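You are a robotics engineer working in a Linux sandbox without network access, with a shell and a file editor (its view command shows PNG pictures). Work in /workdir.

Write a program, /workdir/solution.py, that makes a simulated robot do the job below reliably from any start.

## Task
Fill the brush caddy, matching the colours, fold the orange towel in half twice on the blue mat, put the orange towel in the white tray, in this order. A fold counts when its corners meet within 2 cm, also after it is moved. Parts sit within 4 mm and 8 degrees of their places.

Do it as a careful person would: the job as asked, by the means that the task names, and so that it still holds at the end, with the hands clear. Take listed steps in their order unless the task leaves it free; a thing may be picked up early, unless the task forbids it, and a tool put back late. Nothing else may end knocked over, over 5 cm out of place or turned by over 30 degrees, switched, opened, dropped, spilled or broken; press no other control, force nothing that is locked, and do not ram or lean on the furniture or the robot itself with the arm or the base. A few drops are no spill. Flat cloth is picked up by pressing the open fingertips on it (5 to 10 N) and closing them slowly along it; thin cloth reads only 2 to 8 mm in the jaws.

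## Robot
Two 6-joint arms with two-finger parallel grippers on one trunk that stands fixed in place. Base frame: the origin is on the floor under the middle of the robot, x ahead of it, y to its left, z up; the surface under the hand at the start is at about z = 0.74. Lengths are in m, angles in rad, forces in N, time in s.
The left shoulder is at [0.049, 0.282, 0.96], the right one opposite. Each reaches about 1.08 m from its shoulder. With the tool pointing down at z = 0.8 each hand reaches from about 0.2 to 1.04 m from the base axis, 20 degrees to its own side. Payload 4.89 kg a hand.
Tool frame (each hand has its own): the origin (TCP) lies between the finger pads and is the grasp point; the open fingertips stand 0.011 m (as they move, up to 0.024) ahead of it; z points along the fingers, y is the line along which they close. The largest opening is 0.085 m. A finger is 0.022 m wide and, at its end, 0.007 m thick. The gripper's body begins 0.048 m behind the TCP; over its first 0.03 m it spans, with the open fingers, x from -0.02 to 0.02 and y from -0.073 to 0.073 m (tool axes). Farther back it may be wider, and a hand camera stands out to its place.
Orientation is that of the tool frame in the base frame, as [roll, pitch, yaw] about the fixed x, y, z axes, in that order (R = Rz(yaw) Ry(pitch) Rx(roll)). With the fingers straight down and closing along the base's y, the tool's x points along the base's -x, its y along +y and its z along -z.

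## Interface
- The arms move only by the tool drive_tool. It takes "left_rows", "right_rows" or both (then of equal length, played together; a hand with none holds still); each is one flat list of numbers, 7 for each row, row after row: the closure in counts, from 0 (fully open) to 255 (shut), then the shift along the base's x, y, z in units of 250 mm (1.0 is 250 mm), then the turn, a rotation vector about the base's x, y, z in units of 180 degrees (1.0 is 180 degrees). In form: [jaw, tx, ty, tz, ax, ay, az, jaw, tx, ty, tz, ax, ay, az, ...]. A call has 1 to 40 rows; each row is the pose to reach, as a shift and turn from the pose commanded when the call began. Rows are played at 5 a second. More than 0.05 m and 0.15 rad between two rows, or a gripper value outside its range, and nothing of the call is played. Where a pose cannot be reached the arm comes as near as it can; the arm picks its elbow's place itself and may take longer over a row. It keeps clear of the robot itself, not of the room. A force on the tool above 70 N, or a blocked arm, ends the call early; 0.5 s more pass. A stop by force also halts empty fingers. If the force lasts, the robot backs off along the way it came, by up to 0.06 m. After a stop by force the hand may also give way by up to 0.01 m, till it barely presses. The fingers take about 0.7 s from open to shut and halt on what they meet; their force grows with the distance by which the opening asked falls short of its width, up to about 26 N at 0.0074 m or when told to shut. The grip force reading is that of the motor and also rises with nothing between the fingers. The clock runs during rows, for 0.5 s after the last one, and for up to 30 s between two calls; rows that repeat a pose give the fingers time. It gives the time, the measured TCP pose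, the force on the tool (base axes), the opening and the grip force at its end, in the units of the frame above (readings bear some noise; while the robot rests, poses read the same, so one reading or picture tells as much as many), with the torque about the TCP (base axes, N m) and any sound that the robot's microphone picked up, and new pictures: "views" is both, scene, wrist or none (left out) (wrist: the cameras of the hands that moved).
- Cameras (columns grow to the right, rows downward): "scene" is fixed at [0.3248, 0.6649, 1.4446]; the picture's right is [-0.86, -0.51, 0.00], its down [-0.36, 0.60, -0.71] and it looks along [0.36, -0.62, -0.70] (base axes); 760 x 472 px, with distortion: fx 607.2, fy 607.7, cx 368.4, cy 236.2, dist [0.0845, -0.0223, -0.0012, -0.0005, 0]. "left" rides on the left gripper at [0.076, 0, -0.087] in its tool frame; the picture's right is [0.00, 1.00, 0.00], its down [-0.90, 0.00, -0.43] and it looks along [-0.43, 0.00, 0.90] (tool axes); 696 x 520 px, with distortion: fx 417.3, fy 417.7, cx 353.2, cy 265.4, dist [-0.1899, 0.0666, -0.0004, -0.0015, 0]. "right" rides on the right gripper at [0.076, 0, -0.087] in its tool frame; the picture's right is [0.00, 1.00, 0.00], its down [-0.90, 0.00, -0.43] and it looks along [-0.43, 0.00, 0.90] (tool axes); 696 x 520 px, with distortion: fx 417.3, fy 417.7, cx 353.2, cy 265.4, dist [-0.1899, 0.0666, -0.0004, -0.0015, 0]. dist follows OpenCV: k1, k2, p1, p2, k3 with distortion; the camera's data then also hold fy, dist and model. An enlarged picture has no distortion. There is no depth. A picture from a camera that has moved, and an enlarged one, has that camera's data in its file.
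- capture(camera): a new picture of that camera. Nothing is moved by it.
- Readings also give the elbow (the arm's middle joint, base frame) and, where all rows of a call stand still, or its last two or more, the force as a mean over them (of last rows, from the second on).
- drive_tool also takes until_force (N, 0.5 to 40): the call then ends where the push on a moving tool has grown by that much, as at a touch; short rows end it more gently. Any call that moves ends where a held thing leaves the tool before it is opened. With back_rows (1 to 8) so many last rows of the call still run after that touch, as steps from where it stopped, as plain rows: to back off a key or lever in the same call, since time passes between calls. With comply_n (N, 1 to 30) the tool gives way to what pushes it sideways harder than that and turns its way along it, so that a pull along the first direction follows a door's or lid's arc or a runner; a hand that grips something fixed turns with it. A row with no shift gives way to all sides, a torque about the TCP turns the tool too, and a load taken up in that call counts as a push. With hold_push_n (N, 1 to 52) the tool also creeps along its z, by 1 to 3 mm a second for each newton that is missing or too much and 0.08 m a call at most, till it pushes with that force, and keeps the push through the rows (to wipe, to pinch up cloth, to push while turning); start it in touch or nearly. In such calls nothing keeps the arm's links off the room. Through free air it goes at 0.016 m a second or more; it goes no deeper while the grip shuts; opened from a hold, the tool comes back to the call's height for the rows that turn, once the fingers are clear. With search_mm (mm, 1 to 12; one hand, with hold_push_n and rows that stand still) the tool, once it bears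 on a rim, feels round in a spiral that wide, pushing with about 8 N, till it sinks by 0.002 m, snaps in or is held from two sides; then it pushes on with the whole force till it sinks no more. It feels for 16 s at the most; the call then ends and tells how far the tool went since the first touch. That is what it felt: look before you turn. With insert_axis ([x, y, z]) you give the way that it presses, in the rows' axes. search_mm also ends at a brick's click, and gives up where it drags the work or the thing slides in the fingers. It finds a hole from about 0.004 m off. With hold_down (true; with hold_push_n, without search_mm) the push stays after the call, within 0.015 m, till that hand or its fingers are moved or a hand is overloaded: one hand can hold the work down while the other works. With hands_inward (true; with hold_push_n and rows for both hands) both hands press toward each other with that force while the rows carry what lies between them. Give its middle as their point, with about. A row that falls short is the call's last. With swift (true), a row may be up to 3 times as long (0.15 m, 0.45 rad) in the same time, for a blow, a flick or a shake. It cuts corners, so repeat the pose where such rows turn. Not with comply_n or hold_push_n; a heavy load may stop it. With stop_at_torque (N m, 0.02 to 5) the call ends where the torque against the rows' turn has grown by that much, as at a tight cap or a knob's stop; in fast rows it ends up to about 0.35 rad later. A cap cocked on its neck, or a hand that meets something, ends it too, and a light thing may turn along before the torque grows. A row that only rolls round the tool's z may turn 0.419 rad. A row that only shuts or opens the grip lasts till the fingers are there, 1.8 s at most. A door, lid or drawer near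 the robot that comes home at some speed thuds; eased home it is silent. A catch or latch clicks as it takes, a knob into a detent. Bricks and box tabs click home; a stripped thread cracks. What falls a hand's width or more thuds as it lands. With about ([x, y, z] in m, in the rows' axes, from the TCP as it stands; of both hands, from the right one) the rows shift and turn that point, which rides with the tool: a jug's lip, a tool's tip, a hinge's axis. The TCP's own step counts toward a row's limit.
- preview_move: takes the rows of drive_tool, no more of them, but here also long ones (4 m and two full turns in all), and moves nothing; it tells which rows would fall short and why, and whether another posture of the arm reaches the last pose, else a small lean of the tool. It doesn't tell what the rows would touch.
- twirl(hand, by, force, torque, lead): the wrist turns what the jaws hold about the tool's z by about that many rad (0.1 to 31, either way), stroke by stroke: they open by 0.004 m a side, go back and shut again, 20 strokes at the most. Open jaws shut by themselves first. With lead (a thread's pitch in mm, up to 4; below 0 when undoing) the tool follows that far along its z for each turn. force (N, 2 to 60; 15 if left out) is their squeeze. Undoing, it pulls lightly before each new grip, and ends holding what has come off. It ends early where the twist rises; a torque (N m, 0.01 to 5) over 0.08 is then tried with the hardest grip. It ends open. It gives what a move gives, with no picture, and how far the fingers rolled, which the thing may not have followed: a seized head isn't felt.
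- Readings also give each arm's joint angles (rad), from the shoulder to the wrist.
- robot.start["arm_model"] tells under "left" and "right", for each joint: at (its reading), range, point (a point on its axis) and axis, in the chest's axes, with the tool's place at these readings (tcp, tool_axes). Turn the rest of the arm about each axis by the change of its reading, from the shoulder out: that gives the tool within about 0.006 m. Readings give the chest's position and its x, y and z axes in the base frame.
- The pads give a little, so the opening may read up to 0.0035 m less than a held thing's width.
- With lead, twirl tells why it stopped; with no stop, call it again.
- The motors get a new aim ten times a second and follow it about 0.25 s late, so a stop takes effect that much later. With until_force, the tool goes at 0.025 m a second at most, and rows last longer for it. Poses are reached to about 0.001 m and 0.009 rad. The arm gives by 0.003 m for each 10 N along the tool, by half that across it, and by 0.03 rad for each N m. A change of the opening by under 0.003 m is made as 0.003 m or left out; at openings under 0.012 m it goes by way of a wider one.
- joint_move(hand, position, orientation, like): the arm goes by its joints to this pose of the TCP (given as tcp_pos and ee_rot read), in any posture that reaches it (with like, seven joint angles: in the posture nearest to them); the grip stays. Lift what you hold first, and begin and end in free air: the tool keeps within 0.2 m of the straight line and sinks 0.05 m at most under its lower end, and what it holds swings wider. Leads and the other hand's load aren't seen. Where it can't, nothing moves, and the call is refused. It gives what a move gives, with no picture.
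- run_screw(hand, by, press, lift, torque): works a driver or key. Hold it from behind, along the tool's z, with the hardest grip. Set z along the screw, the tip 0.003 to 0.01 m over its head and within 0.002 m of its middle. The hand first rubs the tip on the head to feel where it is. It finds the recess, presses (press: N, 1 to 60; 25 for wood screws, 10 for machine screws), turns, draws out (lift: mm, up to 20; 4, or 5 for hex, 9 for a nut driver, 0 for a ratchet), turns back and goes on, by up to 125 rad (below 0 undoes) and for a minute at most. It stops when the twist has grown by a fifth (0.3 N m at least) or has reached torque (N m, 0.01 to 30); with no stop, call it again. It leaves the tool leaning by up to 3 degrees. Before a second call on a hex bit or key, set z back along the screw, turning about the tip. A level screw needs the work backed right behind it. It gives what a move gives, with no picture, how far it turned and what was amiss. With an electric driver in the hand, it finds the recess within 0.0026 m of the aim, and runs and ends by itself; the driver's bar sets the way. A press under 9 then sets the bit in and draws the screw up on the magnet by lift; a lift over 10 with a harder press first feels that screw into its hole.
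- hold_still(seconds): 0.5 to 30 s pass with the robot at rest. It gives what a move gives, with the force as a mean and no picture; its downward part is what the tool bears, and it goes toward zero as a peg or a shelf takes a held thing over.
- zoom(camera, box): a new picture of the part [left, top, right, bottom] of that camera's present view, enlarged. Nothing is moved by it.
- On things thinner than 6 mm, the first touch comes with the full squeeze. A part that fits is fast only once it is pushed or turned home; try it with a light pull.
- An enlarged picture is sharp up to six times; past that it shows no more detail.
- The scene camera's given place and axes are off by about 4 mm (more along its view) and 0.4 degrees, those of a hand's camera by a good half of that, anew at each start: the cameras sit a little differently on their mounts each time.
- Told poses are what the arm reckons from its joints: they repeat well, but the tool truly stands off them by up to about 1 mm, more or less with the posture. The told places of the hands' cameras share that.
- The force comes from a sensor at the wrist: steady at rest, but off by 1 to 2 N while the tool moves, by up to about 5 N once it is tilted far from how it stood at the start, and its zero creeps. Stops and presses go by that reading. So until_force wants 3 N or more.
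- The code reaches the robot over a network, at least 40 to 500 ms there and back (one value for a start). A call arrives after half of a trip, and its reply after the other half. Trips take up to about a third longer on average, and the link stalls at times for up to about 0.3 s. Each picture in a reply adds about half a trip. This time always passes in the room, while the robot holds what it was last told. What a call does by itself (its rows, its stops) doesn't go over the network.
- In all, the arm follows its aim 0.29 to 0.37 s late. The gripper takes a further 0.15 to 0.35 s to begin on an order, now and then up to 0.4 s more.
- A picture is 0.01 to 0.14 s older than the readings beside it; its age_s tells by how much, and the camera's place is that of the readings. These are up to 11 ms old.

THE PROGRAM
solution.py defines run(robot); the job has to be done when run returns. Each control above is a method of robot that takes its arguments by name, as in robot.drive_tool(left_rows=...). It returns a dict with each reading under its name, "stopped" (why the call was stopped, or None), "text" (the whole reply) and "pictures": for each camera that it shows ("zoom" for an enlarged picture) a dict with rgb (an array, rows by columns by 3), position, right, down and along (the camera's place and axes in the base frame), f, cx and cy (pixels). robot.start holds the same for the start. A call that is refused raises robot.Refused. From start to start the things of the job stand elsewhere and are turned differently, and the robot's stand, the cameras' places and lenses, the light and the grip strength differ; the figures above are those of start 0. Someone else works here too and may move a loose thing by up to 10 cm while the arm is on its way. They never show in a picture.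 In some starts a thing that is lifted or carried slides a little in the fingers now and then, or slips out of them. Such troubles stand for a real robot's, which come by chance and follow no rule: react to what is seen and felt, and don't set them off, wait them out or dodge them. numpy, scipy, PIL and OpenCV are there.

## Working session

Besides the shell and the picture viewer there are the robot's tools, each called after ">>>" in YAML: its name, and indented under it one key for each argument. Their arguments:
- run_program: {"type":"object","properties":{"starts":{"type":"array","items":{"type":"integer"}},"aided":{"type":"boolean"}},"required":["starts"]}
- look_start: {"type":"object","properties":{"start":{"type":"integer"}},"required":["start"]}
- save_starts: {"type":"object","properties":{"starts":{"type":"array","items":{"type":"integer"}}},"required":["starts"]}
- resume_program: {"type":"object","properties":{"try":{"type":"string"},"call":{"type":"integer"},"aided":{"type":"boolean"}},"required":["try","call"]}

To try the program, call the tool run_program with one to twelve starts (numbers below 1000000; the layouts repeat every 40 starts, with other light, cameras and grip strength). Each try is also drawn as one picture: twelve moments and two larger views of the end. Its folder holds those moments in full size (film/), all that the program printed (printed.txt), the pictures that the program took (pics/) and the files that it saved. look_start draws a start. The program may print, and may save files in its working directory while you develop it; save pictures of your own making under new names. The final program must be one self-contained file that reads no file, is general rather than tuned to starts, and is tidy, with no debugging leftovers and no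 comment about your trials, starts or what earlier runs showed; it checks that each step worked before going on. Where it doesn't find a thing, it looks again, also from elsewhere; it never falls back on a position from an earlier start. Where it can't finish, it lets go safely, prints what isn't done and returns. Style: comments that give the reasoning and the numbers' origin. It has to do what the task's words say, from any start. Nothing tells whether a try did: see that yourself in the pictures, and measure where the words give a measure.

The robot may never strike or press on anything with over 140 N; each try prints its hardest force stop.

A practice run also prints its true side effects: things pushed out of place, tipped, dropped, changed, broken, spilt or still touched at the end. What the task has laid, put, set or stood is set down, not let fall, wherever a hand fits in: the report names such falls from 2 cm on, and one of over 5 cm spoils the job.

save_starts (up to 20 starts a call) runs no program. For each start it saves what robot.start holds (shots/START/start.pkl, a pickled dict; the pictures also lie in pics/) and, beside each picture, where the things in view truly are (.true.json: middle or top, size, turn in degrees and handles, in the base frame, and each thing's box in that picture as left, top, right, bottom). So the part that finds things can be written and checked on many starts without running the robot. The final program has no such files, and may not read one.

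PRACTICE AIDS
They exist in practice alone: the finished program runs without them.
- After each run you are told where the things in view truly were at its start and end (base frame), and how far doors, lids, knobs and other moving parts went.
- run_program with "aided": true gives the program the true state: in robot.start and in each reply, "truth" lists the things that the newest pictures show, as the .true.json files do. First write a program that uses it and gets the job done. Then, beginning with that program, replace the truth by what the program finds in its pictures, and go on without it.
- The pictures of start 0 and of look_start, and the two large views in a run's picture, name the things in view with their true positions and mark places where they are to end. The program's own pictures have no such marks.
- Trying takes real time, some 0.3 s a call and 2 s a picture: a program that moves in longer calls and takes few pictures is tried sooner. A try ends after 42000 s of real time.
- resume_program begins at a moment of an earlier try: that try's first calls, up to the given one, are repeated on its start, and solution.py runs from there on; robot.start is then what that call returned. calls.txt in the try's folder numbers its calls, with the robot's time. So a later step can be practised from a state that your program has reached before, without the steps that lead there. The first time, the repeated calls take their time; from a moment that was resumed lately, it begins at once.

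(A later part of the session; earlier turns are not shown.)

```bash
cd /workdir && sed -n 520,640p src/f_towel.py; cat src/g_run.py; cat src/e_towelvision.py
```

```text
                    for hand in HANDS}

        # Now that the lower edge is known, a little over half of the towel is laid down again, so
        # that the upper half comes back taut and finds the crease by itself.
        self.together(over(lower, 0.12, 0.125), over(lower, 0.175, 0.11), over(lower, 0.12, 0.11),
                      over(lower, 0.07, 0.085), speed=0.1, rest=1, views="wrist")
        lower = self.lower_corners() or lower
        self.together(over(lower, 0.042, 0.045), over(lower, HELD + 0.003, 0.016, HALF - 0.006), speed=0.08)
        right = unit(lower[1] - lower[0])
        away = left_of(right)
        self.smooth_out({hand: unit(away + SIGN[hand] * right) for hand in HANDS}, plies=2)
        self.spreads = 0
        self.folds, self.middle = 1, (lower[0] + lower[1]) / 2 + SIDE / 4 * away

    def lower_corners(self):
        """The two corners that lie on the mat under the hands, if both lie flat."""
        lower = []
        for hand in HANDS:
            expected = np.array([self.near + 0.03, self.line + SIGN[hand] * SIDE / 2])
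            near = [corner for corner in self.outline(hand, expected).corners()
                    if distance(corner.xy, expected) < 0.07 and corner.score > 0.3]
            if not near:
                return None
            lower.append(min(near, key=lambda corner: distance(corner.xy, expected)).xy)
        return lower if abs(distance(*lower) - SIDE) < 0.015 else None

    def fold_across(self, outline, sheet):
        """Take the strip's left end in an arc onto its right end."""
        rig, hand = self.rig, "right"
        right, away, yaw = sheet.right, sheet.away, bearing(sheet.away)

        def on_end(outline, side):
            """The place on this end's rim that lies 6 cm from the open side, near the corners."""
            inside = outline.rim(sheet.centre + side * 0.09 * right, -away) + 0.06 * away
            return outline.rim(inside, side * right)

        def over(xy, along, z, back=0.0):
            return self.held_at(hand, xy + along * right, TABLE + z, yaw, -back * right)

        start = on_end(outline, -1)
        pinch = Pinch(start, right, yaw, plies=2)
        if not self.make_room(outline, {hand: pinch}):
            return
        self.pinch({hand: pinch})
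        rig.go(hand, over(start, 0.04, 0.045), over(start, 0.08, 0.1), over(start, 0.15, 0.125),
               speed=0.12, rest=1, views="wrist")
        self.check_holding(hand)
        # The lying half slides a little as the other one is lifted, so its end is measured now.
        end = on_end(self.outline(hand, sheet.centre), 1) + 0.001 * away
        along, back, lower_end = -0.09, 0.3, None
        rig.go(hand, over(end, -0.115, 0.09, back), over(end, along, 0.045, back), speed=0.12)
        # How much cloth the pinch has taken differs, so the hand stops short and then draws the
        # crease to its place, watched by the left camera. It rolls half as far as the hand goes.
        inside = end - 0.035 * away - 0.1 * right
        for _ in range(5):
            self.check_holding(hand)
            seen = self.look("left", inside - 0.03 * right, 0.32, np.pi / 2)
            if lower_end is None:       # later the upper end covers it
                lower_end = seen.rim(inside, right)
            short = 2 * ((lower_end - seen.rim(inside, -right, PLY)) @ right - CREASE)
            if short < 0.002 or along > -0.025:
                break
            along += min(short + 0.001, 0.025)
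            rig.go(hand, over(end, along, 0.04, back), speed=0.04, rest=1)
        rig.go("left", self.park("left"), roughly=True)
        # The cloth that is gathered in the jaws falls outward as the hand draws off.
        rig.go(hand, opening=0.04, rest=1)
        rig.go(hand, *(over(end, along + 0.03, z, back) for z in (0.042, 0.09)), speed=0.08)
        self.folds, self.middle = 2, sheet.centre + SIDE / 4 * right
        self.stroke(end - 0.035 * away, right)

    def stroke(self, end, way):
        """Brush over the packet to this end, so that no corner stays curled back."""
        def over(along, z):
            return self.held_at("right", end + along * way, TABLE + z, bearing(left_of(way)))

        self.rig.go("right", over(-0.1, 0.09), opening=0.001)
        self.rig.go("right", over(-0.1, 0.032), over(-0.08, 0.028), over(-0.005, 0.028), over(-0.005, 0.06), speed=0.06)
        self.rise("right")

    def carry(self, outline, sheet):
        """Let the packet hang from its open corner, where the pinch keeps all four corners
        together, and lay it into the tray with its closed corner first."""
        rig, hand = self.rig, "right"
        inward = unit(sheet.away - sheet.right)
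        pinch = Pinch(sheet.place(0.003, sheet.width - 0.003), inward, bearing(inward) - np.pi / 2, 4)
        if not self.make_room(outline, {hand: pinch}):
            return
        self.pinch({hand: pinch})
        held = self.tips(hand)[:2]
        hangs = sheet.place(sheet.depth, 0) - held
        free = np.linalg.norm(hangs) - 0.015
        # A quarter turn takes the held corner to the tray's left, so the arm keeps off the wall.
        turn = wrap(self.tray.yaw - bearing(sheet.away)) - np.pi / 2
        goal = self.tray.xy + turned(held - sheet.centre + 0.008 * pinch.inward, turn)

        def over(xy, along, z, turn):
            return self.held_at(hand, xy + along * turned(unit(hangs), turn), TABLE + z,
                                pinch.pose.yaw + turn, 0.3 * turned(pinch.inward, turn))

        rig.go(hand, over(held, 0.015, 0.07, 0), over(held, 0.07, free + 0.07, 0), speed=0.1)
        rig.go(hand, over(goal, 0.95 * free, free + 0.07, turn), speed=0.12, rest=2)
        self.check_holding(hand)
        # It is drawn a little as it lands, since slack in a ply would shift that ply's corner.
        rig.go(hand, *(over(goal, along * free, height * free + 0.004, turn)
                       for along, height in ((0.95, 1), (0.47, 0.7), (0.1, 0.35), (0, 0.1))), speed=0.08)
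        self.middle, self.carried = self.tray.xy, True
        rig.go(hand, over(goal, -0.005, 0.036, turn), opening=0.04, least=3, rest=1)
        rig.go(hand, over(goal, -0.015, 0.076, turn), speed=0.08)
        self.rise(hand)


# ---------------------------------------------------------------- the whole job

def look_for_mat(rig):
    """The mat's middle. Everything else is looked for from there."""
    mat, _ = find_mat([rig.view(hand) for hand in HANDS], np.array([0.62, -0.2]), 0.35)
    for off in ((-0.12, -0.22), (-0.15, -0.1), (-0.05, -0.2), (-0.2, -0.2)):
        view = rig.look("right", rig.reaching("right", at_height(mat + off, 1.1), 0.0, (-0.1, -0.1)),
                        opening=OPEN)
        before = mat
        mat, score = find_mat([view], mat, 0.15)
        if score > 0.3 and distance(mat, before) < 0.1:
            return mat
    raise Failed("the blue mat is not in sight")


def run(robot):
    rig = Rig(robot)
    to_do = ["fill the caddy", "fold the towel twice and put it in the tray"]
    try:
        mat = look_for_mat(rig)
        # A shelf hangs over the table 25 cm beyond the mat's middle and a wall stands 50 cm to
        # its right. The wrist and forearm reach up to 9 and 15 cm beyond the wrist's middle.
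        rig.far_limit, rig.right_limit = mat[0] + 0.16, mat[1] - 0.3
        filling = CaddyJob(rig, mat)
        filling.run()
        del to_do[0]
        TowelJob(rig, mat, filling.caddy).run()
    except Failed as trouble:
        print(f"Gave up: {trouble}. Not done: {'; '.join(to_do)}.")
    else:
        print("Done: the caddy is filled and the folded towel lies in the tray.")
# ---------------------------------------------------------------- seeing the towel and the tray

SIDE = 0.31     # of the square towel, measured lying flat
PLY = 0.006     # one layer of it lies this high
HEM = 0.0063    # width of the darker, redder band round its edge


class Outline:
    """The towel's rim as seen from above at height z: points 1 mm apart, anticlockwise."""

    def __init__(self, view, centre, z=TABLE + 0.005, half=0.3):
        self.view, self.z = view, z
        grid = Grid(centre, half, 0.001)
        places = at_height(grid.xy, z)
        # Red over blue, in logarithms, is about 1.2 on the towel, 0 on grey and -0.8 on the mat.
        warm = view.sample((view.log[..., 0] - view.log[..., 2]) * view.free, places)
        mask = cv2.morphologyEx(np.uint8(warm > 0.45), cv2.MORPH_OPEN, np.ones((3, 3)))
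        rims = cv2.findContours(mask, cv2.RETR_EXTERNAL, cv2.CHAIN_APPROX_NONE)[0]
        rim = max(rims, key=cv2.contourArea, default=None)
        if rim is None or cv2.contourArea(rim) * grid.step ** 2 < 0.002:
            raise Failed("the towel is not in sight")
        self.area = cv2.contourArea(rim) * grid.step ** 2
        xy = ndimage.gaussian_filter1d(grid.xy[rim[:, 0, 1], rim[:, 0, 0]], 1, 0, mode="wrap")
        if np.sum(left_of(xy) * np.roll(xy, -1, 0)) < 0:
            xy = xy[::-1]
        way = np.cumsum(distance(xy, np.roll(xy, 1, 0)))
        self.xy = np.stack([np.interp(np.arange(way[0], way[-1], 0.001), way, part)
                            for part in xy.T], -1)
        # Where a finger or the picture's border cuts it, the rim is not the towel's own.
        around = self.xy[:, None] + 0.004 * heading(np.arange(6) * np.pi / 3)
        self.seen = view.sample(view.free, at_height(around, z)).min(1) > 0.5
        self.seen &= np.abs(self.xy - centre[:2]).max(1) < half - 0.003
        self.middle = (self.xy.min(0) + self.xy.max(0)) / 2
        depth = ndimage.distance_transform_edt(cv2.drawContours(0 * mask, [rim], 0, 1, -1))
        self.core = np.average(grid.xy, (0, 1), np.dstack([depth ** 2] * 2))    # well on the cloth

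    def rim(self, start, way, above=0.0):
        """Where this way leads from a place on the towel to its rim, if that lies `above` z."""
        ahead, aside = (self.xy - start) @ way, (self.xy - start) @ left_of(way)
        there = self.seen & (ahead > 0) & (np.abs(aside) < 0.015)
        if there.sum() < 10:
            raise Failed("the towel's rim doesn't show where it should")
        xy, camera = start + np.median(ahead[there]) * way, self.view.origin
        return xy + (camera[:2] - xy) * above / (camera[2] - self.z)

    def tone(self, xy):
        """A mix of the colours that drops by 0.3 to 0.5 from cloth to hem."""
        return self.view.sample(self.view.log, at_height(xy, self.z)) @ [-1, 2, 0]

    def top_edge(self, start, way):
        """How far it is this way to the edge of the top ply, which is told by its hem."""
        along = np.arange(0, 0.09, 0.0005)
        across = np.linspace(-0.004, 0.004, 5)[:, None] * left_of(way)
        tone = self.tone(start + along[:, None, None] * way + across).mean(1)
        drop = tone[:-6] - tone[6:]
        first = np.argmax(drop > 0.18)      # grain and shadows give 0.1 at most
        return along[first + np.argmax(drop[first:first + 8]) + 3] + HEM

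    def corners(self, slack=0.6):
        """The places where the rim turns by a right angle, give or take `slack`."""
        def on(steps):
            return np.roll(self.xy, -steps, 0)

        back, forth = unit(on(-15) - on(-4)), unit(on(15) - on(4))
        angle = np.arctan2(np.sum(left_of(forth) * back, 1), np.sum(forth * back, 1))
        sharp = np.sum((on(-8) + on(8) - 2 * self.xy) * unit(back + forth), 1)
        sharp *= np.abs(angle - np.pi / 2) < slack
        peaks = (sharp == ndimage.maximum_filter1d(sharp, 21, mode="wrap")) & (sharp > 0.004)
        whole = ndimage.minimum_filter1d(self.seen, 25, mode="wrap")
        return [Corner(self, index) for index in np.nonzero(peaks & whole)[0]]


class Corner:
    """A corner of an outline. Its legs lead along the rim: clockwise, then anticlockwise."""

    def __init__(self, outline, index):
        points, self.legs, self.lengths = [], [], []
        for way in (-1, 1):
            rim = outline.xy.take(index + way * np.arange(4, 80), 0, mode="wrap")
            count = 12
            for _ in range(3):      # a line through the rim, as far as the rim keeps to it
                middle = rim[:min(count, 36)].mean(0)
                leg = unit(rim[min(count, 36) // 2:min(count, 36)].mean(0) - middle)
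                off = np.abs((rim - middle) @ left_of(leg)) > 0.002
                count = max(np.argmax(np.append(off, True)), 8)
            points.append(middle)
            self.legs.append(leg)
            self.lengths.append(0.001 * (count + 4))
        back, forth = self.legs
        square = max(left_of(forth) @ back, 0.3)
        self.xy = points[0] + back * ((points[1] - points[0]) @ left_of(forth)) / square
        # A crease may look like a corner too. A true one is square and has a hem along both legs.
        self.hem = min(hem_step(outline, self.xy, leg, way * left_of(leg), length)
                       for leg, way, length in zip(self.legs, (-1, 1), self.lengths))
        self.score = (ramp(abs(back @ forth), 0.5, 0.25) * ramp(self.hem, 0.01, 0.12)
                      * ramp(max(self.lengths), 0.024, 0.036))


def hem_step(outline, corner, leg, inward, length):
    """How plainly a hem runs along this leg: about 0.2 if one does, 0.03 at most if not.

    The hem is darker and redder than the cloth and ends sharply some 6 mm in, whereas the
    shading of a fold fades gradually.
    """
    along = np.linspace(0.011, np.clip(length - 0.003, 0.014, 0.03), 8)[:, None, None]
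    tone = outline.tone(corner + along * leg + 0.001 * np.arange(14)[:, None] * inward).mean(0)
    return max(tone[mm + 2] - tone[mm - 2] - abs(tone[mm + 6] - tone[mm + 2])
               - max(tone[mm - 2] - tone[mm - 4], 0) for mm in range(4, 8))


def corner_near(outline, xy, within):
    """The likeliest corner within this distance of where one is expected."""
    near = [corner for corner in outline.corners(slack=1.0) if distance(corner.xy, xy) < within]
    if not near:
        raise Failed("a corner of the towel is not where it should be")
    return max(near, key=lambda corner: corner.score - 0.5 * distance(corner.xy, xy) / within)


class Sheet:
    """The rectangle round an outline. `away` (about along `yaw`) and `right` lead along it."""

    def __init__(self, outline, yaw=0.0):
        centre, _, angle = cv2.minAreaRect(np.float32(1000 * outline.xy))
        self.outline, self.centre = outline, np.array(centre) / 1000
        self.away = heading(yaw + wrap(4 * (np.radians(angle) - yaw)) / 4)
        self.right = -left_of(self.away)
        self.depth, self.width = (np.ptp(outline.xy @ side) for side in (self.away, self.right))
        self.fill = outline.area / (self.depth * self.width)

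    def place(self, from_near, from_left):
        return (self.centre + (from_near - self.depth / 2) * self.away
                + (from_left - self.width / 2) * self.right)

    def has_size(self, folds):
        """Is it a rectangle of the size that so many folds give?"""
        depth, width = [(SIDE, SIDE), (SIDE / 2, SIDE), (SIDE / 2, SIDE / 2)][folds]
        return (-0.02 < self.depth - depth < 0.03 and -0.02 < self.width - width < 0.03
                and self.fill > 0.88)

    def corner_gap(self):
        """How far apart the four corners are, if it is a packet that is open at the near right."""
        outline, ways = self.outline, [(-self.away, self.right), (self.right, -self.away)]
        top = self.place(0.015, self.width - 0.015)

        def inside(way, beside):
            return top - 0.04 * way - 0.018 * beside

        for way, beside in 2 * ways:
            top = top + (outline.top_edge(inside(way, beside), way) - 0.04) * way
        near, right = ((outline.rim(inside(way, beside), way, -PLY) - top) @ way
                       for way, beside in ways)
        # The lowest corner may be hidden, but it is on the same ply as the top one: what that has
        # more of the ply's length, less the 5 mm that the crease takes, it has less.
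        crease = (top - outline.rim(top + 0.035 * self.away, -self.right, -1.5 * PLY)) @ self.right
        return np.hypot(near, np.ptp([0, right, SIDE - 0.005 - 2 * crease]))


# The tray, measured in pictures from above: a square with a thin white rim.
TRAY_HALF = 0.1155      # to the middle of the rim
TRAY_RIM = TABLE + 0.03
TRAY_FLOOR = TABLE + 0.004


class Tray:
    """Where the tray stands."""

    def __init__(self, xy, yaw):
        self.xy, self.yaw = np.array(xy), float(yaw)

    def gap(self, xy):
        """How far outside the rim these places lie (below 0: inside)."""
        along = heading(self.yaw)
        return np.maximum(abs((xy - self.xy) @ along), abs((xy - self.xy) @ left_of(along))) - TRAY_HALF

    def rim_score(self, view):
        """How much of the rim shows as a line that is brighter than both its sides (0 to 1)."""
        out = heading(self.yaw + np.arange(4) * np.pi / 2)[:, None]
        rim = self.xy + TRAY_HALF * (out + np.linspace(-0.85, 0.85, 30)[:, None] * left_of(out))
        points = at_height([rim, rim + 0.005 * out, rim - 0.005 * out], TRAY_RIM)
        on, outside, inside = view.sample(view.log, points).mean(-1)
        shown = view.sample(view.free * (view.sat < 0.3), points).min(0)
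        return (ramp(on - np.maximum(outside, inside), 0, 0.15) * shown).sum() / max(shown.sum(), 50)


def find_tray(view, near, reach):
    """The tray within `reach` of `near` and how well its rim fits, from 0 to 1."""
    grid = Grid(near, reach + TRAY_HALF, 0.0015)
    places = at_height(grid.xy, TRAY_RIM)
    bright = view.sample(view.log.mean(2), places)
    shown = ndimage.minimum_filter(view.sample(view.free * (view.sat < 0.3), places), 7)
    ridge = np.max([bright - np.maximum(np.roll(bright, 3, axis), np.roll(bright, -3, axis))
                    for axis in (0, 1)], 0)
    trials, cells = [], Grid(np.zeros(2), 1.3 * TRAY_HALF, grid.step).xy
    for yaw in np.radians(np.arange(-30, 31, 2)):
        template = 1.0 * (np.abs(Tray((0, 0), yaw).gap(cells)) < 0.0025)
        xy, score = grid.best(grid.match(ramp(ridge, 0, 0.15) * shown, template))
        trials.append((score, *xy, yaw))
    place, score = climb(lambda place: Tray(place[:2], place[2]).rim_score(view),
                         max(trials)[1:], [0.002, 0.002, 0.02], 3)
    return Tray(place[:2], place[2]), score
```

```bash
cd /workdir && cat dev/hooks.py dev/tail5.py dev/x9.py; cat dev/s36.py dev/s37.py dev/s38.py dev/s18.py; ls; ls tries 2>/dev/null | tail -20
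```

```text
import pickle, traceback
np.set_printoptions(precision=3, suppress=True, linewidth=200)
LOG=[]; MOVES=[]; LIMIT=99
def _wrap():
    ov=Rig.view; om=Rig.move
    def tag(): return '/'.join(f.name for f in traceback.extract_stack()[-6:-2] if f.name not in ('run','_run_code','<module>','look','go','together','<dictcomp>','<listcomp>'))
    def view(s,h):
        v=ov(s,h); r=s.reading
        if h in (r.get('pictures') or {}):
            LOG.append((tag(),h,{k:(x if k!='pictures' else {h:x[h]}) for k,x in r.items() if k!='text'},s.cast[h],s.shift[h]))
        return v
    def move(s,paths,*a,**k):
        out=om(s,paths,*a,**k)
        MOVES.append((tag(),{h:p[-1][0] and p[-1][0].pos for h,p in paths.items()},{k:x for k,x in s.reading.items() if k not in('pictures',)}))
        return out
    Rig.view=view; Rig.move=move
_wrap()
def truth_of(rig,name,r=None):
    tr=(r or rig.reading).get('truth') or []
    for t in (tr['things'] if isinstance(tr,dict) else tr):
        if t['name']==name.replace('brush','dauber brush') or t['name']==name: return t
def save():
    pickle.dump(LOG,open('log.pkl','wb')); pickle.dump(MOVES,open('moves.pkl','wb'))
def towel_job(robot):
    rig=Rig(robot); r=robot.capture(camera='scene')
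    c=truth_of(rig,'brush caddy',r); mat=np.array(truth_of(rig,'blue mat',r)['top'][:2])
    return TowelJob(rig,mat,Caddy(c['centre'][:2],np.radians(c['yaw'])))
def own(rig): return np.array(truth_of(rig,'orange towel')['own_corners'])
def resumed(robot,folds):
    st=dict(robot.start)
    st['arm_model']={h:{'point':[[.06,SIGN[h]*.42,0]]} for h in HANDS}
    st['pictures']={h:robot.capture(camera=h)['pictures'][h] for h in HANDS}
    robot.start=st
    job=towel_job(robot); job.folds=folds; job.rig.far_limit=job.mat[0]+.16; job.rig.right_limit=job.mat[1]-.3
    job.middle=np.array(truth_of(job.rig,'orange towel',robot.capture(camera='right'))['centre'][:2])
    return job
def describe(job):
    t=truth_of(job.rig,'orange towel')
    if not t: return 'unseen'
    oc=np.array(t['own_corners'])[:,:2]; P=lambda v:'(%d,%d)'%tuple((v*1000).round())
    if job.folds==1:
        z=np.array(t['own_corners'])[:,2]; o=np.argsort(-oc[:,1]); L=sorted(o[:2],key=lambda i:z[i]); R=sorted(o[2:],key=lambda i:z[i])
        return 'f1 '+P(oc[L[1]]-oc[L[0]])+P(oc[R[1]]-oc[R[0]])
    if job.folds==2:
        d=oc-oc.mean(0)
        if job.carried: d=left_of(d)
        return 'f2 %s max %.0f'%(''.join(map(P,d)),1000*distance(oc[:,None],oc[None]).max())
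    return 'open %s'%t['lies_open']
def report(job):
    o=job.survey(); h=Sheet(o)
    print('t%.0f %s | %.0fx%.0f %.2f'%(job.rig.reading['time_s'],describe(job),h.depth*1000,h.width*1000,h.fill)); return h
SHOTS=[]
def observe(job,xy,frm,far=.26,tilt=1.15):
    """left camera looks at xy from level direction frm"""
    rig=job.rig; d=-unit(frm); yaw=wrap(bearing(d)); lean=tilt-.1
    p=Pose([0,0,0],yaw,lean*d); look=p.rot@np.array([-.1,0,.995]); cam=at_height(xy,TABLE+.03)-far*look
    # camera is below the tool when it leans away from it: keep it off the table
    p=Pose(cam-p.rot@np.array([.076,0,-.087]),yaw,lean*d)
    rig.go('left',p.shifted(.12*UP),p,opening=OPEN,roughly=True); job.obs=at_height(xy,TABLE+.03)
def shot(job,label,at=None,half=.075):
    rig=job.rig; pic=rig.robot.capture(camera='left')['pictures']['left']
    v=View(pic,rig.pose('left'),OPEN,np.ones(3),np.zeros(3)); at=job.obs if at is None else at
    c=v.project(at); r=half*417/np.linalg.norm(at-v.origin)
    im=cv2.getRectSubPix(np.ascontiguousarray(pic['rgb'][...,::-1]),(int(2*r),int(1.6*r)),tuple(map(float,c)))
    im=cv2.resize(im[::-1,::-1].copy(),(400,320),interpolation=cv2.INTER_CUBIC); cv2.putText(im,label,(4,16),0,.5,(255,255,255)); SHOTS.append(im)
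    ims=SHOTS+[im*0]*(-len(SHOTS)%4)
    cv2.imwrite('shots.png',np.vstack([np.hstack(ims[i:i+4]) for i in range(0,len(ims),4)]))
import os
def variant():
    """next free ticket; shared between resumed runs"""
    for k in range(200):
        try: os.close(os.open('/workdir/dev/tick/%d'%k,os.O_CREAT|os.O_EXCL)); return k
        except FileExistsError: pass
def frame(job,sheet):
    oc=own(job.rig)[:,:2]; oc=oc-oc.mean(0); return 1000*np.stack([oc@sheet.away,-oc@sheet.right],1)
_sv=TowelJob.survey; N=[0]; LIMIT=30
def sv(s):
    o=_sv(s); h=Sheet(o,-np.pi/2*s.carried); N[0]+=1
    d=describe(s)
    print('t%.0f %s'%(s.rig.reading['time_s'],d)+(' est %.0f'%(1e3*h.corner_gap()) if s.folds==2 and h.has_size(2) else '' if s.folds and h.has_size(s.folds) else ' %.0fx%.0f %.2f'%(h.depth*1000,h.width*1000,h.fill)),end=' | ')
    if N[0]>LIMIT: raise KeyboardInterrupt
    return o
TowelJob.survey=sv
def nm(s,c):
    oc=own(s.rig); return '%d%s'%(distance(oc,c.xy).argmin(),'' if distance(oc,c.xy).min()<.012 else '?')
_sp=TowelJob.spread
def sp(s,cs,first,aside):
    print('spread',*[nm(s,c) for c in cs.values()],end=' '); return _sp(s,cs,first,aside)
TowelJob.spread=sp
_sh=TowelJob.shove
def sh(s,o,shift,turn=0.):
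    print('shove',np.round(shift,2),'%.1f'%turn if turn else '',end=' '); return _sh(s,o,shift,turn)
TowelJob.shove=sh
_ho=TowelJob.hang_out
def ho(s,o,c=None):
    print('hang',c and nm(s,c),end=' '); return _ho(s,o,c)
TowelJob.hang_out=ho
_pl=TowelJob.peel
def pl(s,h,p,u):
    r=_pl(s,h,p,u); print('peel%d%s'%(u,'+' if r else '-'),end=' '); return r
TowelJob.peel=pl
_run=run
def run(robot):
    try: _run(robot)
    except KeyboardInterrupt: print('limit')
    finally: save()
# cycles: packet -> give up -> spread -> fold -> fold
LIMIT=26
_in=TowelJob.is_neat
def neat(s,sheet):
    if s.folds==2 and s.refolds<4: print(); return False
    return _in(s,sheet)
TowelJob.is_neat=neat
def run(robot):
    job=resumed(robot,2)
    try: job.run()
    except KeyboardInterrupt: print('limit')
    finally: save()
# s36.py RUN t1,t2,... : last survey picture at or before each time, from above
exec(open('/workdir/dev/off.py').read())
run=sys.argv[1]; L=pickle.load(open(f'runs/{run}/log.pkl','rb')); ims=[];lab=[]
for t in map(float,sys.argv[2].split(',')):
    tag,h,r,cast,sh=[x for x in L if x[2]['time_s']<=t+.6][-1]
    v=mkview(r,h,cast,sh); tr=r['truth']; v.T={t['name']:t for t in (tr['things'] if isinstance(tr,dict) else tr)}
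    ims.append(annot(v,half=.22,res=float(os.environ.get("RES",.0014)))); lab.append('%.0f %s %s'%(r['time_s'],h[0],tag[-14:]))
mont(ims,min(len(ims),int(os.environ.get("COLS",4))),'view/a.png',1,lab)
# s37.py RUN... : stops that were not asked for, and big forces
import pickle,sys,glob,numpy as np
for pat in sys.argv[1:]:
  for run in sorted(glob.glob('runs/'+pat+'*')):
    for tag,goal,r in pickle.load(open(run+'/moves.pkl','rb')):
        f=max(np.linalg.norm(r[h+'_contact_force']) for h in ('left','right'))
        s=r['stopped'] or ''
        if f>20 or (s and 'as was asked' not in s): print(run[5:],'%.0f'%r['time_s'],tag,{h:(None if g is None else g.round(3)) for h,g in goal.items()},[r[h+'_tcp_pos'] for h in goal],round(f),s[:110])
# least hand-to-hand gap per kind of move (ends and a few places between)
exec(open('/workdir/dev/off.py').read())
import collections
from scipy.spatial import cKDTree
WR=np.array([[.045*np.cos(a),.045*np.sin(a),z] for a in np.linspace(0,6.28,12) for z in np.arange(-.3,-.1,.02)])
def cloud(p,w): return p.pos+np.concatenate([hand_points(max(w,0))[::3],WR])@p.rot.T
def pose(r,h):
    j=r[h+'_joint angles']; return Pose.of(r[h+'_tcp_pos'],Rotation.from_euler('xyz',r[h+'_ee_rot']).as_matrix(),SIGN[h]*(j[6]-j[0]))
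G=collections.defaultdict(list)
for pat in sys.argv[1:]:
  for run in sorted(glob.glob('runs/'+pat+'*')):
    M=moves(run[5:])
    for (_,_,a),(tag,goal,b) in zip(M,M[1:]):
        if min(distance(x['left_tcp_pos'],x['right_tcp_pos']) for x in (a,b))>.4: continue
        g=min(cKDTree(cloud(pose(a,'left').toward(pose(b,'left'),p),b['left_grip_width'])).query(cloud(pose(a,'right').toward(pose(b,'right'),p),b['right_grip_width']))[0].min() for p in (.33,.66,1))
        G['/'.join(tag.split('/')[-2:])].append((round(g*1e3),run[5:],round(b['time_s'])))
for k,v in sorted(G.items(),key=lambda x:min(x[1])):
    if min(v)[0]<70: print(k,len(v),sorted(v)[:3])
exec(open('/workdir/dev/off.py').read())
# usage: s18.py cols scale run:idx,idx ...   (raw pictures, or with t suffix rectified)
ims=[];lab=[]
if len(sys.argv)==2:
    print([(i,v.tag.split('/')[-2:][0][:9],v.hand[0],round(v.r['time_s'])) for i,v in enumerate(load(sys.argv[1]))]); sys.exit()
for a in sys.argv[3:]:
    run,idx=a.split(':'); V=load(run)
    for i in idx.split(','):
        v=V[int(i.rstrip('t'))]
        if i.endswith('t'): im=annot(v,half=.208,res=.0008)
        else:
            im=bgr(v,.8); T=v.T.get('orange towel')
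            if T:
                for k,p in enumerate(v.project(T['own_corners'])): cv2.putText(im,str(k),tuple(map(int,p)),0,.6,(255,255,255)); cv2.circle(im,tuple(map(int,p)),2,(255,255,255),-1)
        ims.append(im); lab.append(f'{run} {i} {v.tag[-22:]} {v.hand}')
mont(ims,int(sys.argv[1]),'view/a.png',float(sys.argv[2]),lab)
dev
pics
runs
shots
solution.py
src
src_bak1
src_bak2
src_bak3
start0
view
```

```bash
cd /workdir && cat src/d_caddy.py
```

```text
# ---------------------------------------------------------------- filling the caddy

HOLE_FLOOR = TABLE + 0.008      # felt with a part
PAD = 0.012     # the middle of the pads' hold lies this far ahead of the TCP
# A foot carried this high clears a seated bottle, also after sliding 25 mm in the fingers.
CARRY = HOLE_FLOOR + 0.1 + 0.027
NEAR = CADDY_TOP + 0.04     # from here down a foot goes by feel
# A lying part is gripped with the tool pitched by this much toward its foot. A quarter turn
# later it stands, with the tool pitched about as much the other way.
LYING_PITCH = -0.85


class CaddyJob:
    """The left hand puts each part into the hole of its colour."""

    hand = "left"

    def __init__(self, rig, mat):
        self.rig, self.mat = rig, mat
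        self.caddy = None
        self.loose = {}     # part -> foot and axis, for those on the table
        self.seated = set()
        self.tried = set()
        self.surveys = 0

    def run(self):
        for _ in range(12):
            try:
                self.survey()
                # Standing parts first, as they may be in the way of a fallen one; and the low
                # brushes before the bottles, so that the hand seldom works beside a bottle.
                for part in sorted(self.loose, key=lambda part: (
                        self.loose[part][1][2] < 0.5, part in self.tried, PARTS.index(part))):
                    self.put_in(part)
            except Failed as trouble:
                print(f"{trouble}; looking again")
                self.let_go()
            if len(self.seated) == len(PARTS):
                return
        raise Failed("not in the caddy: "
                     + ", ".join(part.name for part in PARTS if part not in self.seated))

    # ------------------------------------------------------------ looking

    def above(self, xy, z, yaw=0.0, lean=(0.0, 0.0)):
        return self.rig.reaching(self.hand, at_height(xy, z), yaw, lean)

    def survey(self):
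        """Find the caddy and the parts, left of the mat, from three places high up."""
        # Each new survey stands a little elsewhere, to see what was hidden from the last.
        middle = self.mat + [0, 0.33] + 0.06 * heading(2.4 * self.surveys) * min(self.surveys, 1)
        self.surveys += 1
        stands = [((-0.15, -0.2), 0.5, -0.1), ((-0.15, 0.22), -0.5, -0.1), ((0.04, 0), 0, -0.25)]
        views = [self.rig.look(self.hand, self.above(middle + off, 1.1, yaw, back * heading(yaw)),
                               opening=OPEN) for off, yaw, back in stands]
        self.inspect_caddy(max((find_caddy(view, middle, 0.33) for view in views),
                               key=lambda found: found[1])[0])
        self.loose = {}
        for part in self.tried - self.seated:       # it may have slipped into its hole
            if self.shows_in_hole(views, part):
                self.seated.add(part)
        # The area searched begins at the table's near edge, just before the mat's.
        area = self.mat + [0.1, 0.3], 0.345
        # Black comes last: shadows and bristles are dark too, so all that is known is left out.
        for part in sorted(set(PARTS) - self.seated, key=lambda part: part.colour == "black"):
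            if part.colour == "black":
                self.hide_known(views, block=True)
            found = [find_part(views, part, Grid(*area, 0.004), self.caddy)]
            if part in self.tried or (found[0][2] < 0.5 and self.surveys > 1):
                found.append(find_part(views, part, Grid(*area, 0.007), self.caddy, LEVEL_AXES))
            foot, axis, score = max(found, key=lambda trial: trial[2])
            if score > 0.25:
                self.loose[part] = foot, axis

    def inspect_caddy(self, rough):
        """Fit the caddy from close by and, the first time, read the colours of its rings."""
        colours = self.caddy and self.caddy.colours
        for yaw in (0.0, -0.8, 0.8):
            view = self.rig.look(self.hand, self.above(rough.xy, CARRY + 0.06, yaw))
            caddy, fit = fit_caddy(view, Caddy(rough.xy, rough.yaw, colours))
            if fit < 0.35:
                caddy, _ = find_caddy(view, rough.xy, 0.12)
                caddy, fit = fit_caddy(view, Caddy(caddy.xy, caddy.yaw, colours))
            caddy.colours = colours or read_ring_colours(view, caddy)
            if fit >= 0.35 and caddy.colours:
                self.caddy = caddy
                return
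        raise Failed("the caddy and its coloured rings were not seen")

    def seat(self, part):
        return at_height(self.caddy.hole(part.colour), HOLE_FLOOR)

    def shows_in_hole(self, views, part):
        # In the caddy the black handle mirrors the wood, so only its darkness tells. The limits
        # lie halfway between the scores of an empty hole and of a filled one.
        colour, least = ("dark", 0.4) if part.colour == "black" else (part.colour, 0.25)
        maps = [view.colour(colour) * view.free for view in views]
        return joint_score(views, maps, part, self.seat(part), lowest=CADDY_TOP - HOLE_FLOOR) > least

    def known(self, but=None):
        """Each part whose place is known, with its foot and axis."""
        places = {**self.loose, **{part: (self.seat(part), UP) for part in self.seated}}
        return [(part, *place) for part, place in places.items() if part is not but]

    def hide_known(self, views, but=None, block=False):
        for view in views:
            if block:
                view.hide(self.caddy.hull(CADDY_TOP))
            for part, foot, axis in self.known(but):
                view.hide(part.hull(foot, axis), 1)

    def locate(self, part, yaw):
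        """Find a loose part exactly, from two sides, ending over it at about this yaw."""
        foot, axis = self.loose[part]
        middle = foot + part.body / 2 * axis
        aside = -1.2 if yaw > bearing(self.rig.outward(self.hand, middle)) else 1.2
        views = [self.rig.look(self.hand, self.above(middle, CARRY + 0.025, turn),
                               opening=self.wide(part)) for turn in (yaw + aside, yaw)]
        grid = Grid(middle, 0.04, 0.0025)
        foot, axis, score = max((find_part(views, part, grid, self.caddy, axes)
                                 for axes in ([UP], LEVEL_AXES)), key=lambda trial: trial[2])
        if axis[2]:
            foot = fit_standing(views, part, foot)
        else:
            foot, axis = fit_lying(views, part, foot, axis)
        # Someone may have moved it between the two pictures, so the last must show it by itself.
        last, shown = part_score(views[-1], views[-1].colour(part.colour), part, foot, axis)
        if score < 0.3 or (shown > 0.5 and last < 0.15):
            raise Failed(f"the {part.name} is not where it was seen before")
        self.loose[part] = foot, axis
        return foot, axis

    def follow_caddy(self, view):
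        """Fit the caddy anew, as it may have been moved. Gives how far it was off."""
        caddy, fit = fit_caddy(view, self.caddy)
        if fit < 0.35:
            caddy, _ = find_caddy(view, self.caddy.xy, 0.12)
            caddy, fit = fit_caddy(view, Caddy(caddy.xy, caddy.yaw, self.caddy.colours))
        if fit < 0.35:
            raise Failed("the caddy is not where it was")
        off = distance(caddy.place(HOLES[:, :2]), self.caddy.place(HOLES[:, :2])).max()
        self.caddy = caddy
        return off

    # ------------------------------------------------------------ planning

    @staticmethod
    def wide(part):
        return 2 * part.radius + 0.02

    @staticmethod
    def holding(point, yaw, pitch):
        """The pads' hold at this point. The jaws' line is level, so a part that is taken upright
        is upright again wherever the tool has the same pitch about that line."""
        return Pose(point, yaw, pitch * heading(yaw), PAD)

    def lifted(self, pose, z):
        """The same hold at height z, leaning more if the reach needs it."""
        return self.rig.reaching(self.hand, at_height(pose.point(PAD), z), pose.yaw, pose.lean, PAD)

    def room(self, pose, points, part):
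        """The least gap between the hand, coming straight down to this pose, and other things."""
        points = pose.pos + points @ pose.rot.T
        gaps = [0.02, *self.caddy.gap(points[points[:, 2] < CADDY_TOP + 0.002, :2])]
        for other, foot, axis in self.known(but=part):
            if axis[2]:
                discs = [(foot, other.radius, foot[2] + other.body + 0.003),
                         (foot, TOP_RADIUS, foot[2] + other.height)]
            else:
                discs = [(foot + along * axis, other.radius, foot[2] + other.radius)
                         for along in np.linspace(0.005, other.height - 0.005, 5)]
            for centre, radius, top in discs:
                gaps.extend(distance(points[points[:, 2] < top + 0.002], centre) - radius - 0.001)
        return min(gaps)

    def within_reach(self, pose):
        """Can the hand be here and 7 cm higher, with its wrist well inside its range?"""
        outward = bearing(self.rig.outward(self.hand, pose.pos))
        return (self.rig.spare_reach(self.hand, pose.shifted(0.07 * UP)) > 0.008
                and self.rig.spare_fold(self.hand, pose) > 0
                and abs(pose.yaw - outward) < 2.2)

    def best_hold(self, part, foot, pitch):
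        """Of the holds on an upright part, the one with most room; and that room."""
        outward = bearing(self.rig.outward(self.hand, foot))
        points = hand_points(self.wide(part))
        trials = [(-1.0, -1.0, None)]
        for turn in np.arange(-1.6, 1.61, 0.1):
            pose = self.holding(foot + part.grip * UP, outward + turn, pitch)
            if self.within_reach(pose):
                room = self.room(pose, points, part)
                trials.append((room - 0.003 * abs(turn), room, pose))
        _, room, pose = max(trials, key=lambda trial: trial[0])
        return pose, room

    def plan(self, part):
        """How to hold a standing part: with the least pitch that reaches both it and its hole."""
        trials = []
        for pitch in sorted(0.05 * np.arange(-4, 11), key=abs):
            pose, room = self.best_hold(part, self.loose[part][0], pitch)
            room = min(room, self.best_hold(part, self.seat(part), pitch)[1], 0.004)
            trials.append((room - 0.004 * abs(pitch), pose, pitch))
            if room == 0.004:
                break
        room, pose, pitch = max(trials, key=lambda trial: trial[0])
        if room < -0.008:
            raise Failed(f"the hand can't get at the {part.name} or its hole")
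        return pose, pitch

    def righting(self, part, middle, yaw):
        """The two holds that stand up a part lying here toward `yaw`; None if there is no room."""
        taken = self.holding(at_height(middle, TABLE + part.radius + 0.004), yaw, LYING_PITCH)
        stood = self.holding(at_height(middle, TABLE + part.body / 2), yaw, LYING_PITCH + np.pi / 2)
        points = hand_points(self.wide(part))
        if all(self.within_reach(pose) and self.room(pose, points, part) > 0.012
               for pose in (taken, stood)):
            return taken, stood
        return None

    def free_spots(self, part, near):
        """Places on the table left of the mat that are well clear of all things, nearest first."""
        xy = Grid(self.mat + [0, 0.38], 0.18, 0.03).xy.reshape(-1, 2)
        clear = (self.caddy.gap(xy) > 0.07) & (distance(xy, self.rig.axis[self.hand]) < 0.75)
        for _, foot, _ in self.known(but=part):
            clear &= distance(xy, foot) > 0.09
        return sorted(xy[clear], key=lambda spot: distance(spot, near))

    # ------------------------------------------------------------ moving

    def put_in(self, part):
        self.tried.add(part)
        foot, axis = self.loose[part]
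        yaw = self.plan(part)[0].yaw if axis[2] else bearing(self.rig.outward(self.hand, foot))
        if not self.locate(part, yaw)[1][2]:
            self.stand_up(part)
            if not self.locate(part, self.plan(part)[0].yaw)[1][2]:
                raise Failed(f"the {part.name} fell over again")
        hold, pitch = self.plan(part)
        self.take(part, hold)
        try:
            self.insert(part, pitch)
        except Failed:
            if self.holds(part):
                self.put_aside(part, pitch)
            raise
        # It was felt to go down where the hole was seen; so it is in, if the caddy has stayed put.
        view = self.rig.look(self.hand, self.above(self.seat(part), CARRY + 0.04,
                                                   self.rig.pose(self.hand).yaw))
        view.hide(part.hull(self.seat(part)))
        self.hide_known([view])
        if self.follow_caddy(view) > 0.008:
            raise Failed(f"the caddy has moved while the {part.name} was put in")
        self.seated.add(part)

    def holds(self, part):
        # The pads give by up to 3.5 mm, and a brush's collar is 2.5 mm wider than its handle.
        opening = self.rig.opening(self.hand)
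        return not self.rig.asked[self.hand] and 0.018 < opening < 2 * part.radius + 0.006

    def check_held(self, part):
        if not self.holds(part):
            raise Failed(f"the {part.name} is not between the jaws")

    def take(self, part, hold, lift=CARRY):
        """Come down on the part by feel, grip it and lift its foot to `lift`."""
        rig, hand = self.rig, self.hand
        over = self.lifted(hold, CARRY + 0.01)
        rig.go(hand, over, hold.shifted(0.06 * UP), opening=self.wide(part), rest=1)
        if rig.go(hand, hold, speed=0.025, until_force=6):
            raise Failed(f"the fingers met something on the way down to the {part.name}")
        rig.go(hand, opening=0.0, rest=1)
        self.check_held(part)
        del self.loose[part]
        rig.go(hand, hold.shifted(0.06 * UP), self.lifted(hold, lift + part.grip), speed=0.15)
        self.check_held(part)

    def lower(self, hold, above=0.035, speed=0.02):
        """Bring the hold down by feel till the part stands on something. Gives how far above
        `hold` that was; a part that has slid in the fingers stands early."""
        rig, hand = self.rig, self.hand
        rig.go(hand, hold.shifted(above * UP), speed=0.15, rest=1)
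        rig.go(hand, hold.shifted(-0.006 * UP), speed=speed, until_force=5)
        return rig.pose(hand).pos[2] - hold.pos[2]

    def insert(self, part, pitch):
        rig, hand = self.rig, self.hand
        # Look from the carrying height, then from just over the hole, till the caddy stays put.
        height, depth = CARRY, CADDY_TOP - HOLE_FLOOR
        for _ in range(6):
            hold, _ = self.best_hold(part, self.seat(part), pitch)
            if hold is None:
                raise Failed(f"the hole for the {part.name} is out of reach")
            view = rig.look(hand, self.lifted(hold, height + part.grip))
            self.check_held(part)
            held = view.tool.point(PAD)
            view.hide(np.concatenate([part.hull(held - (part.grip + slid) * UP)
                                      for slid in (0, 0.02)]), 3)
            self.hide_known([view])
            if self.follow_caddy(view) > 0.008:
                rig.go(hand, self.lifted(view.tool, CARRY + part.grip))
                height = CARRY
            elif height == CARRY:
                height = NEAR
            else:
                break
        else:
            raise Failed("the caddy keeps moving")
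        hold = self.holding(self.seat(part) + part.grip * UP, hold.yaw, pitch)
        short = self.lower(hold, NEAR - HOLE_FLOOR - 0.005, speed=0.015)
        self.check_held(part)
        if short > depth - 0.006:       # on the rim: the hole has little over 1 mm of play
            rig.go(hand, least=2, hold_push_n=9, search_mm=5, insert_axis=[0, 0, -1])
            short = rig.pose(hand).pos[2] - hold.pos[2]
        if short > depth - 0.003:
            raise Failed(f"the {part.name} doesn't go into its hole")
        self.let_go()

    def put_aside(self, part, pitch):
        """Stand the held part on a free spot of the table."""
        here = self.rig.pose(self.hand)
        self.rig.go(self.hand, self.lifted(here, CARRY + part.grip), speed=0.15)
        for spot in self.free_spots(part, here.pos):
            hold, room = self.best_hold(part, at_height(spot, TABLE), pitch)
            if room > 0.01:
                self.rig.go(self.hand, self.lifted(hold, CARRY + part.grip))
                self.lower(hold, above=0.06)
                return

    def stand_up(self, part):
        """Stand a fallen part on its foot, after laying it elsewhere if it has no room here."""
        rig, hand = self.rig, self.hand
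        for _ in range(3):
            foot, axis = self.loose[part]
            middle = foot + part.body / 2 * axis
            outward = bearing(rig.outward(hand, middle))
            holds = self.righting(part, middle, wrap(bearing(axis), outward))
            if holds:
                break
            self.lay_elsewhere(part, middle, wrap(bearing(axis), outward), outward)
            if self.locate(part, rig.pose(hand).yaw)[1][2]:
                return
        else:
            raise Failed(f"there is no room to stand the {part.name} up")
        taken, stood = holds
        self.take(part, taken, lift=TABLE + 0.03)
        rig.go(hand, stood.shifted(0.05 * UP), turn=0.5)
        self.check_held(part)
        self.lower(stood, above=0.025, speed=0.012)
        self.loose[part] = at_height(middle, TABLE), UP
        self.let_go()

    def lay_elsewhere(self, part, middle, toward, outward):
        """Take a lying part from above and lay it crosswise on a free spot."""
        rig, hand = self.rig, self.hand
        yaw = outward + wrap(2 * (toward - outward)) / 2     # either end may be ahead
        points = hand_points(self.wide(part))
        # With the fingertips 3 mm over the table the pads reach below the part's middle.
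        middle = at_height(middle, TABLE + 0.016)
        holds = [self.holding(middle + along * at_height(heading(toward), 0), yaw, pitch)
                 for pitch in (0, 0.2, -0.2, 0.4, -0.4) for along in (0, 0.015, -0.015, 0.028)]
        hold = max(holds, key=lambda pose: min(self.room(pose, points, part), 0.005)
                   - (not self.within_reach(pose)))
        for spot, side in itertools.product(self.free_spots(part, middle), (1, -1)):
            ahead = bearing(rig.outward(hand, spot))
            turned = yaw + wrap(ahead + side * np.pi / 2 - toward)
            if abs(turned - ahead) < 1.7 and self.righting(part, spot, ahead + side * np.pi / 2):
                break
        else:
            raise Failed(f"there is no free spot for the {part.name}")
        self.take(part, hold)
        laid = self.holding(at_height(spot, hold.point(PAD)[2]), turned, hold.lean @ heading(yaw))
        rig.go(hand, self.lifted(laid, CARRY + part.grip))
        self.check_held(part)
        self.lower(laid, above=0.025, speed=0.012)
        axis = at_height(heading(ahead + side * np.pi / 2), 0)
        self.loose[part] = at_height(spot, TABLE + part.radius) - part.body / 2 * axis, axis
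        self.let_go()

    def let_go(self):
        """Open by a little and rise straight up, clear of all parts."""
        rig, hand = self.rig, self.hand
        if not rig.asked[hand]:
            rig.go(hand, opening=rig.opening(hand) + 0.016, rest=1)
        pose = rig.pose(hand)
        if pose.point(PAD)[2] < CARRY:
            rig.go(hand, pose.shifted(0.04 * UP), self.lifted(pose, CARRY + 0.02), speed=0.15)
```

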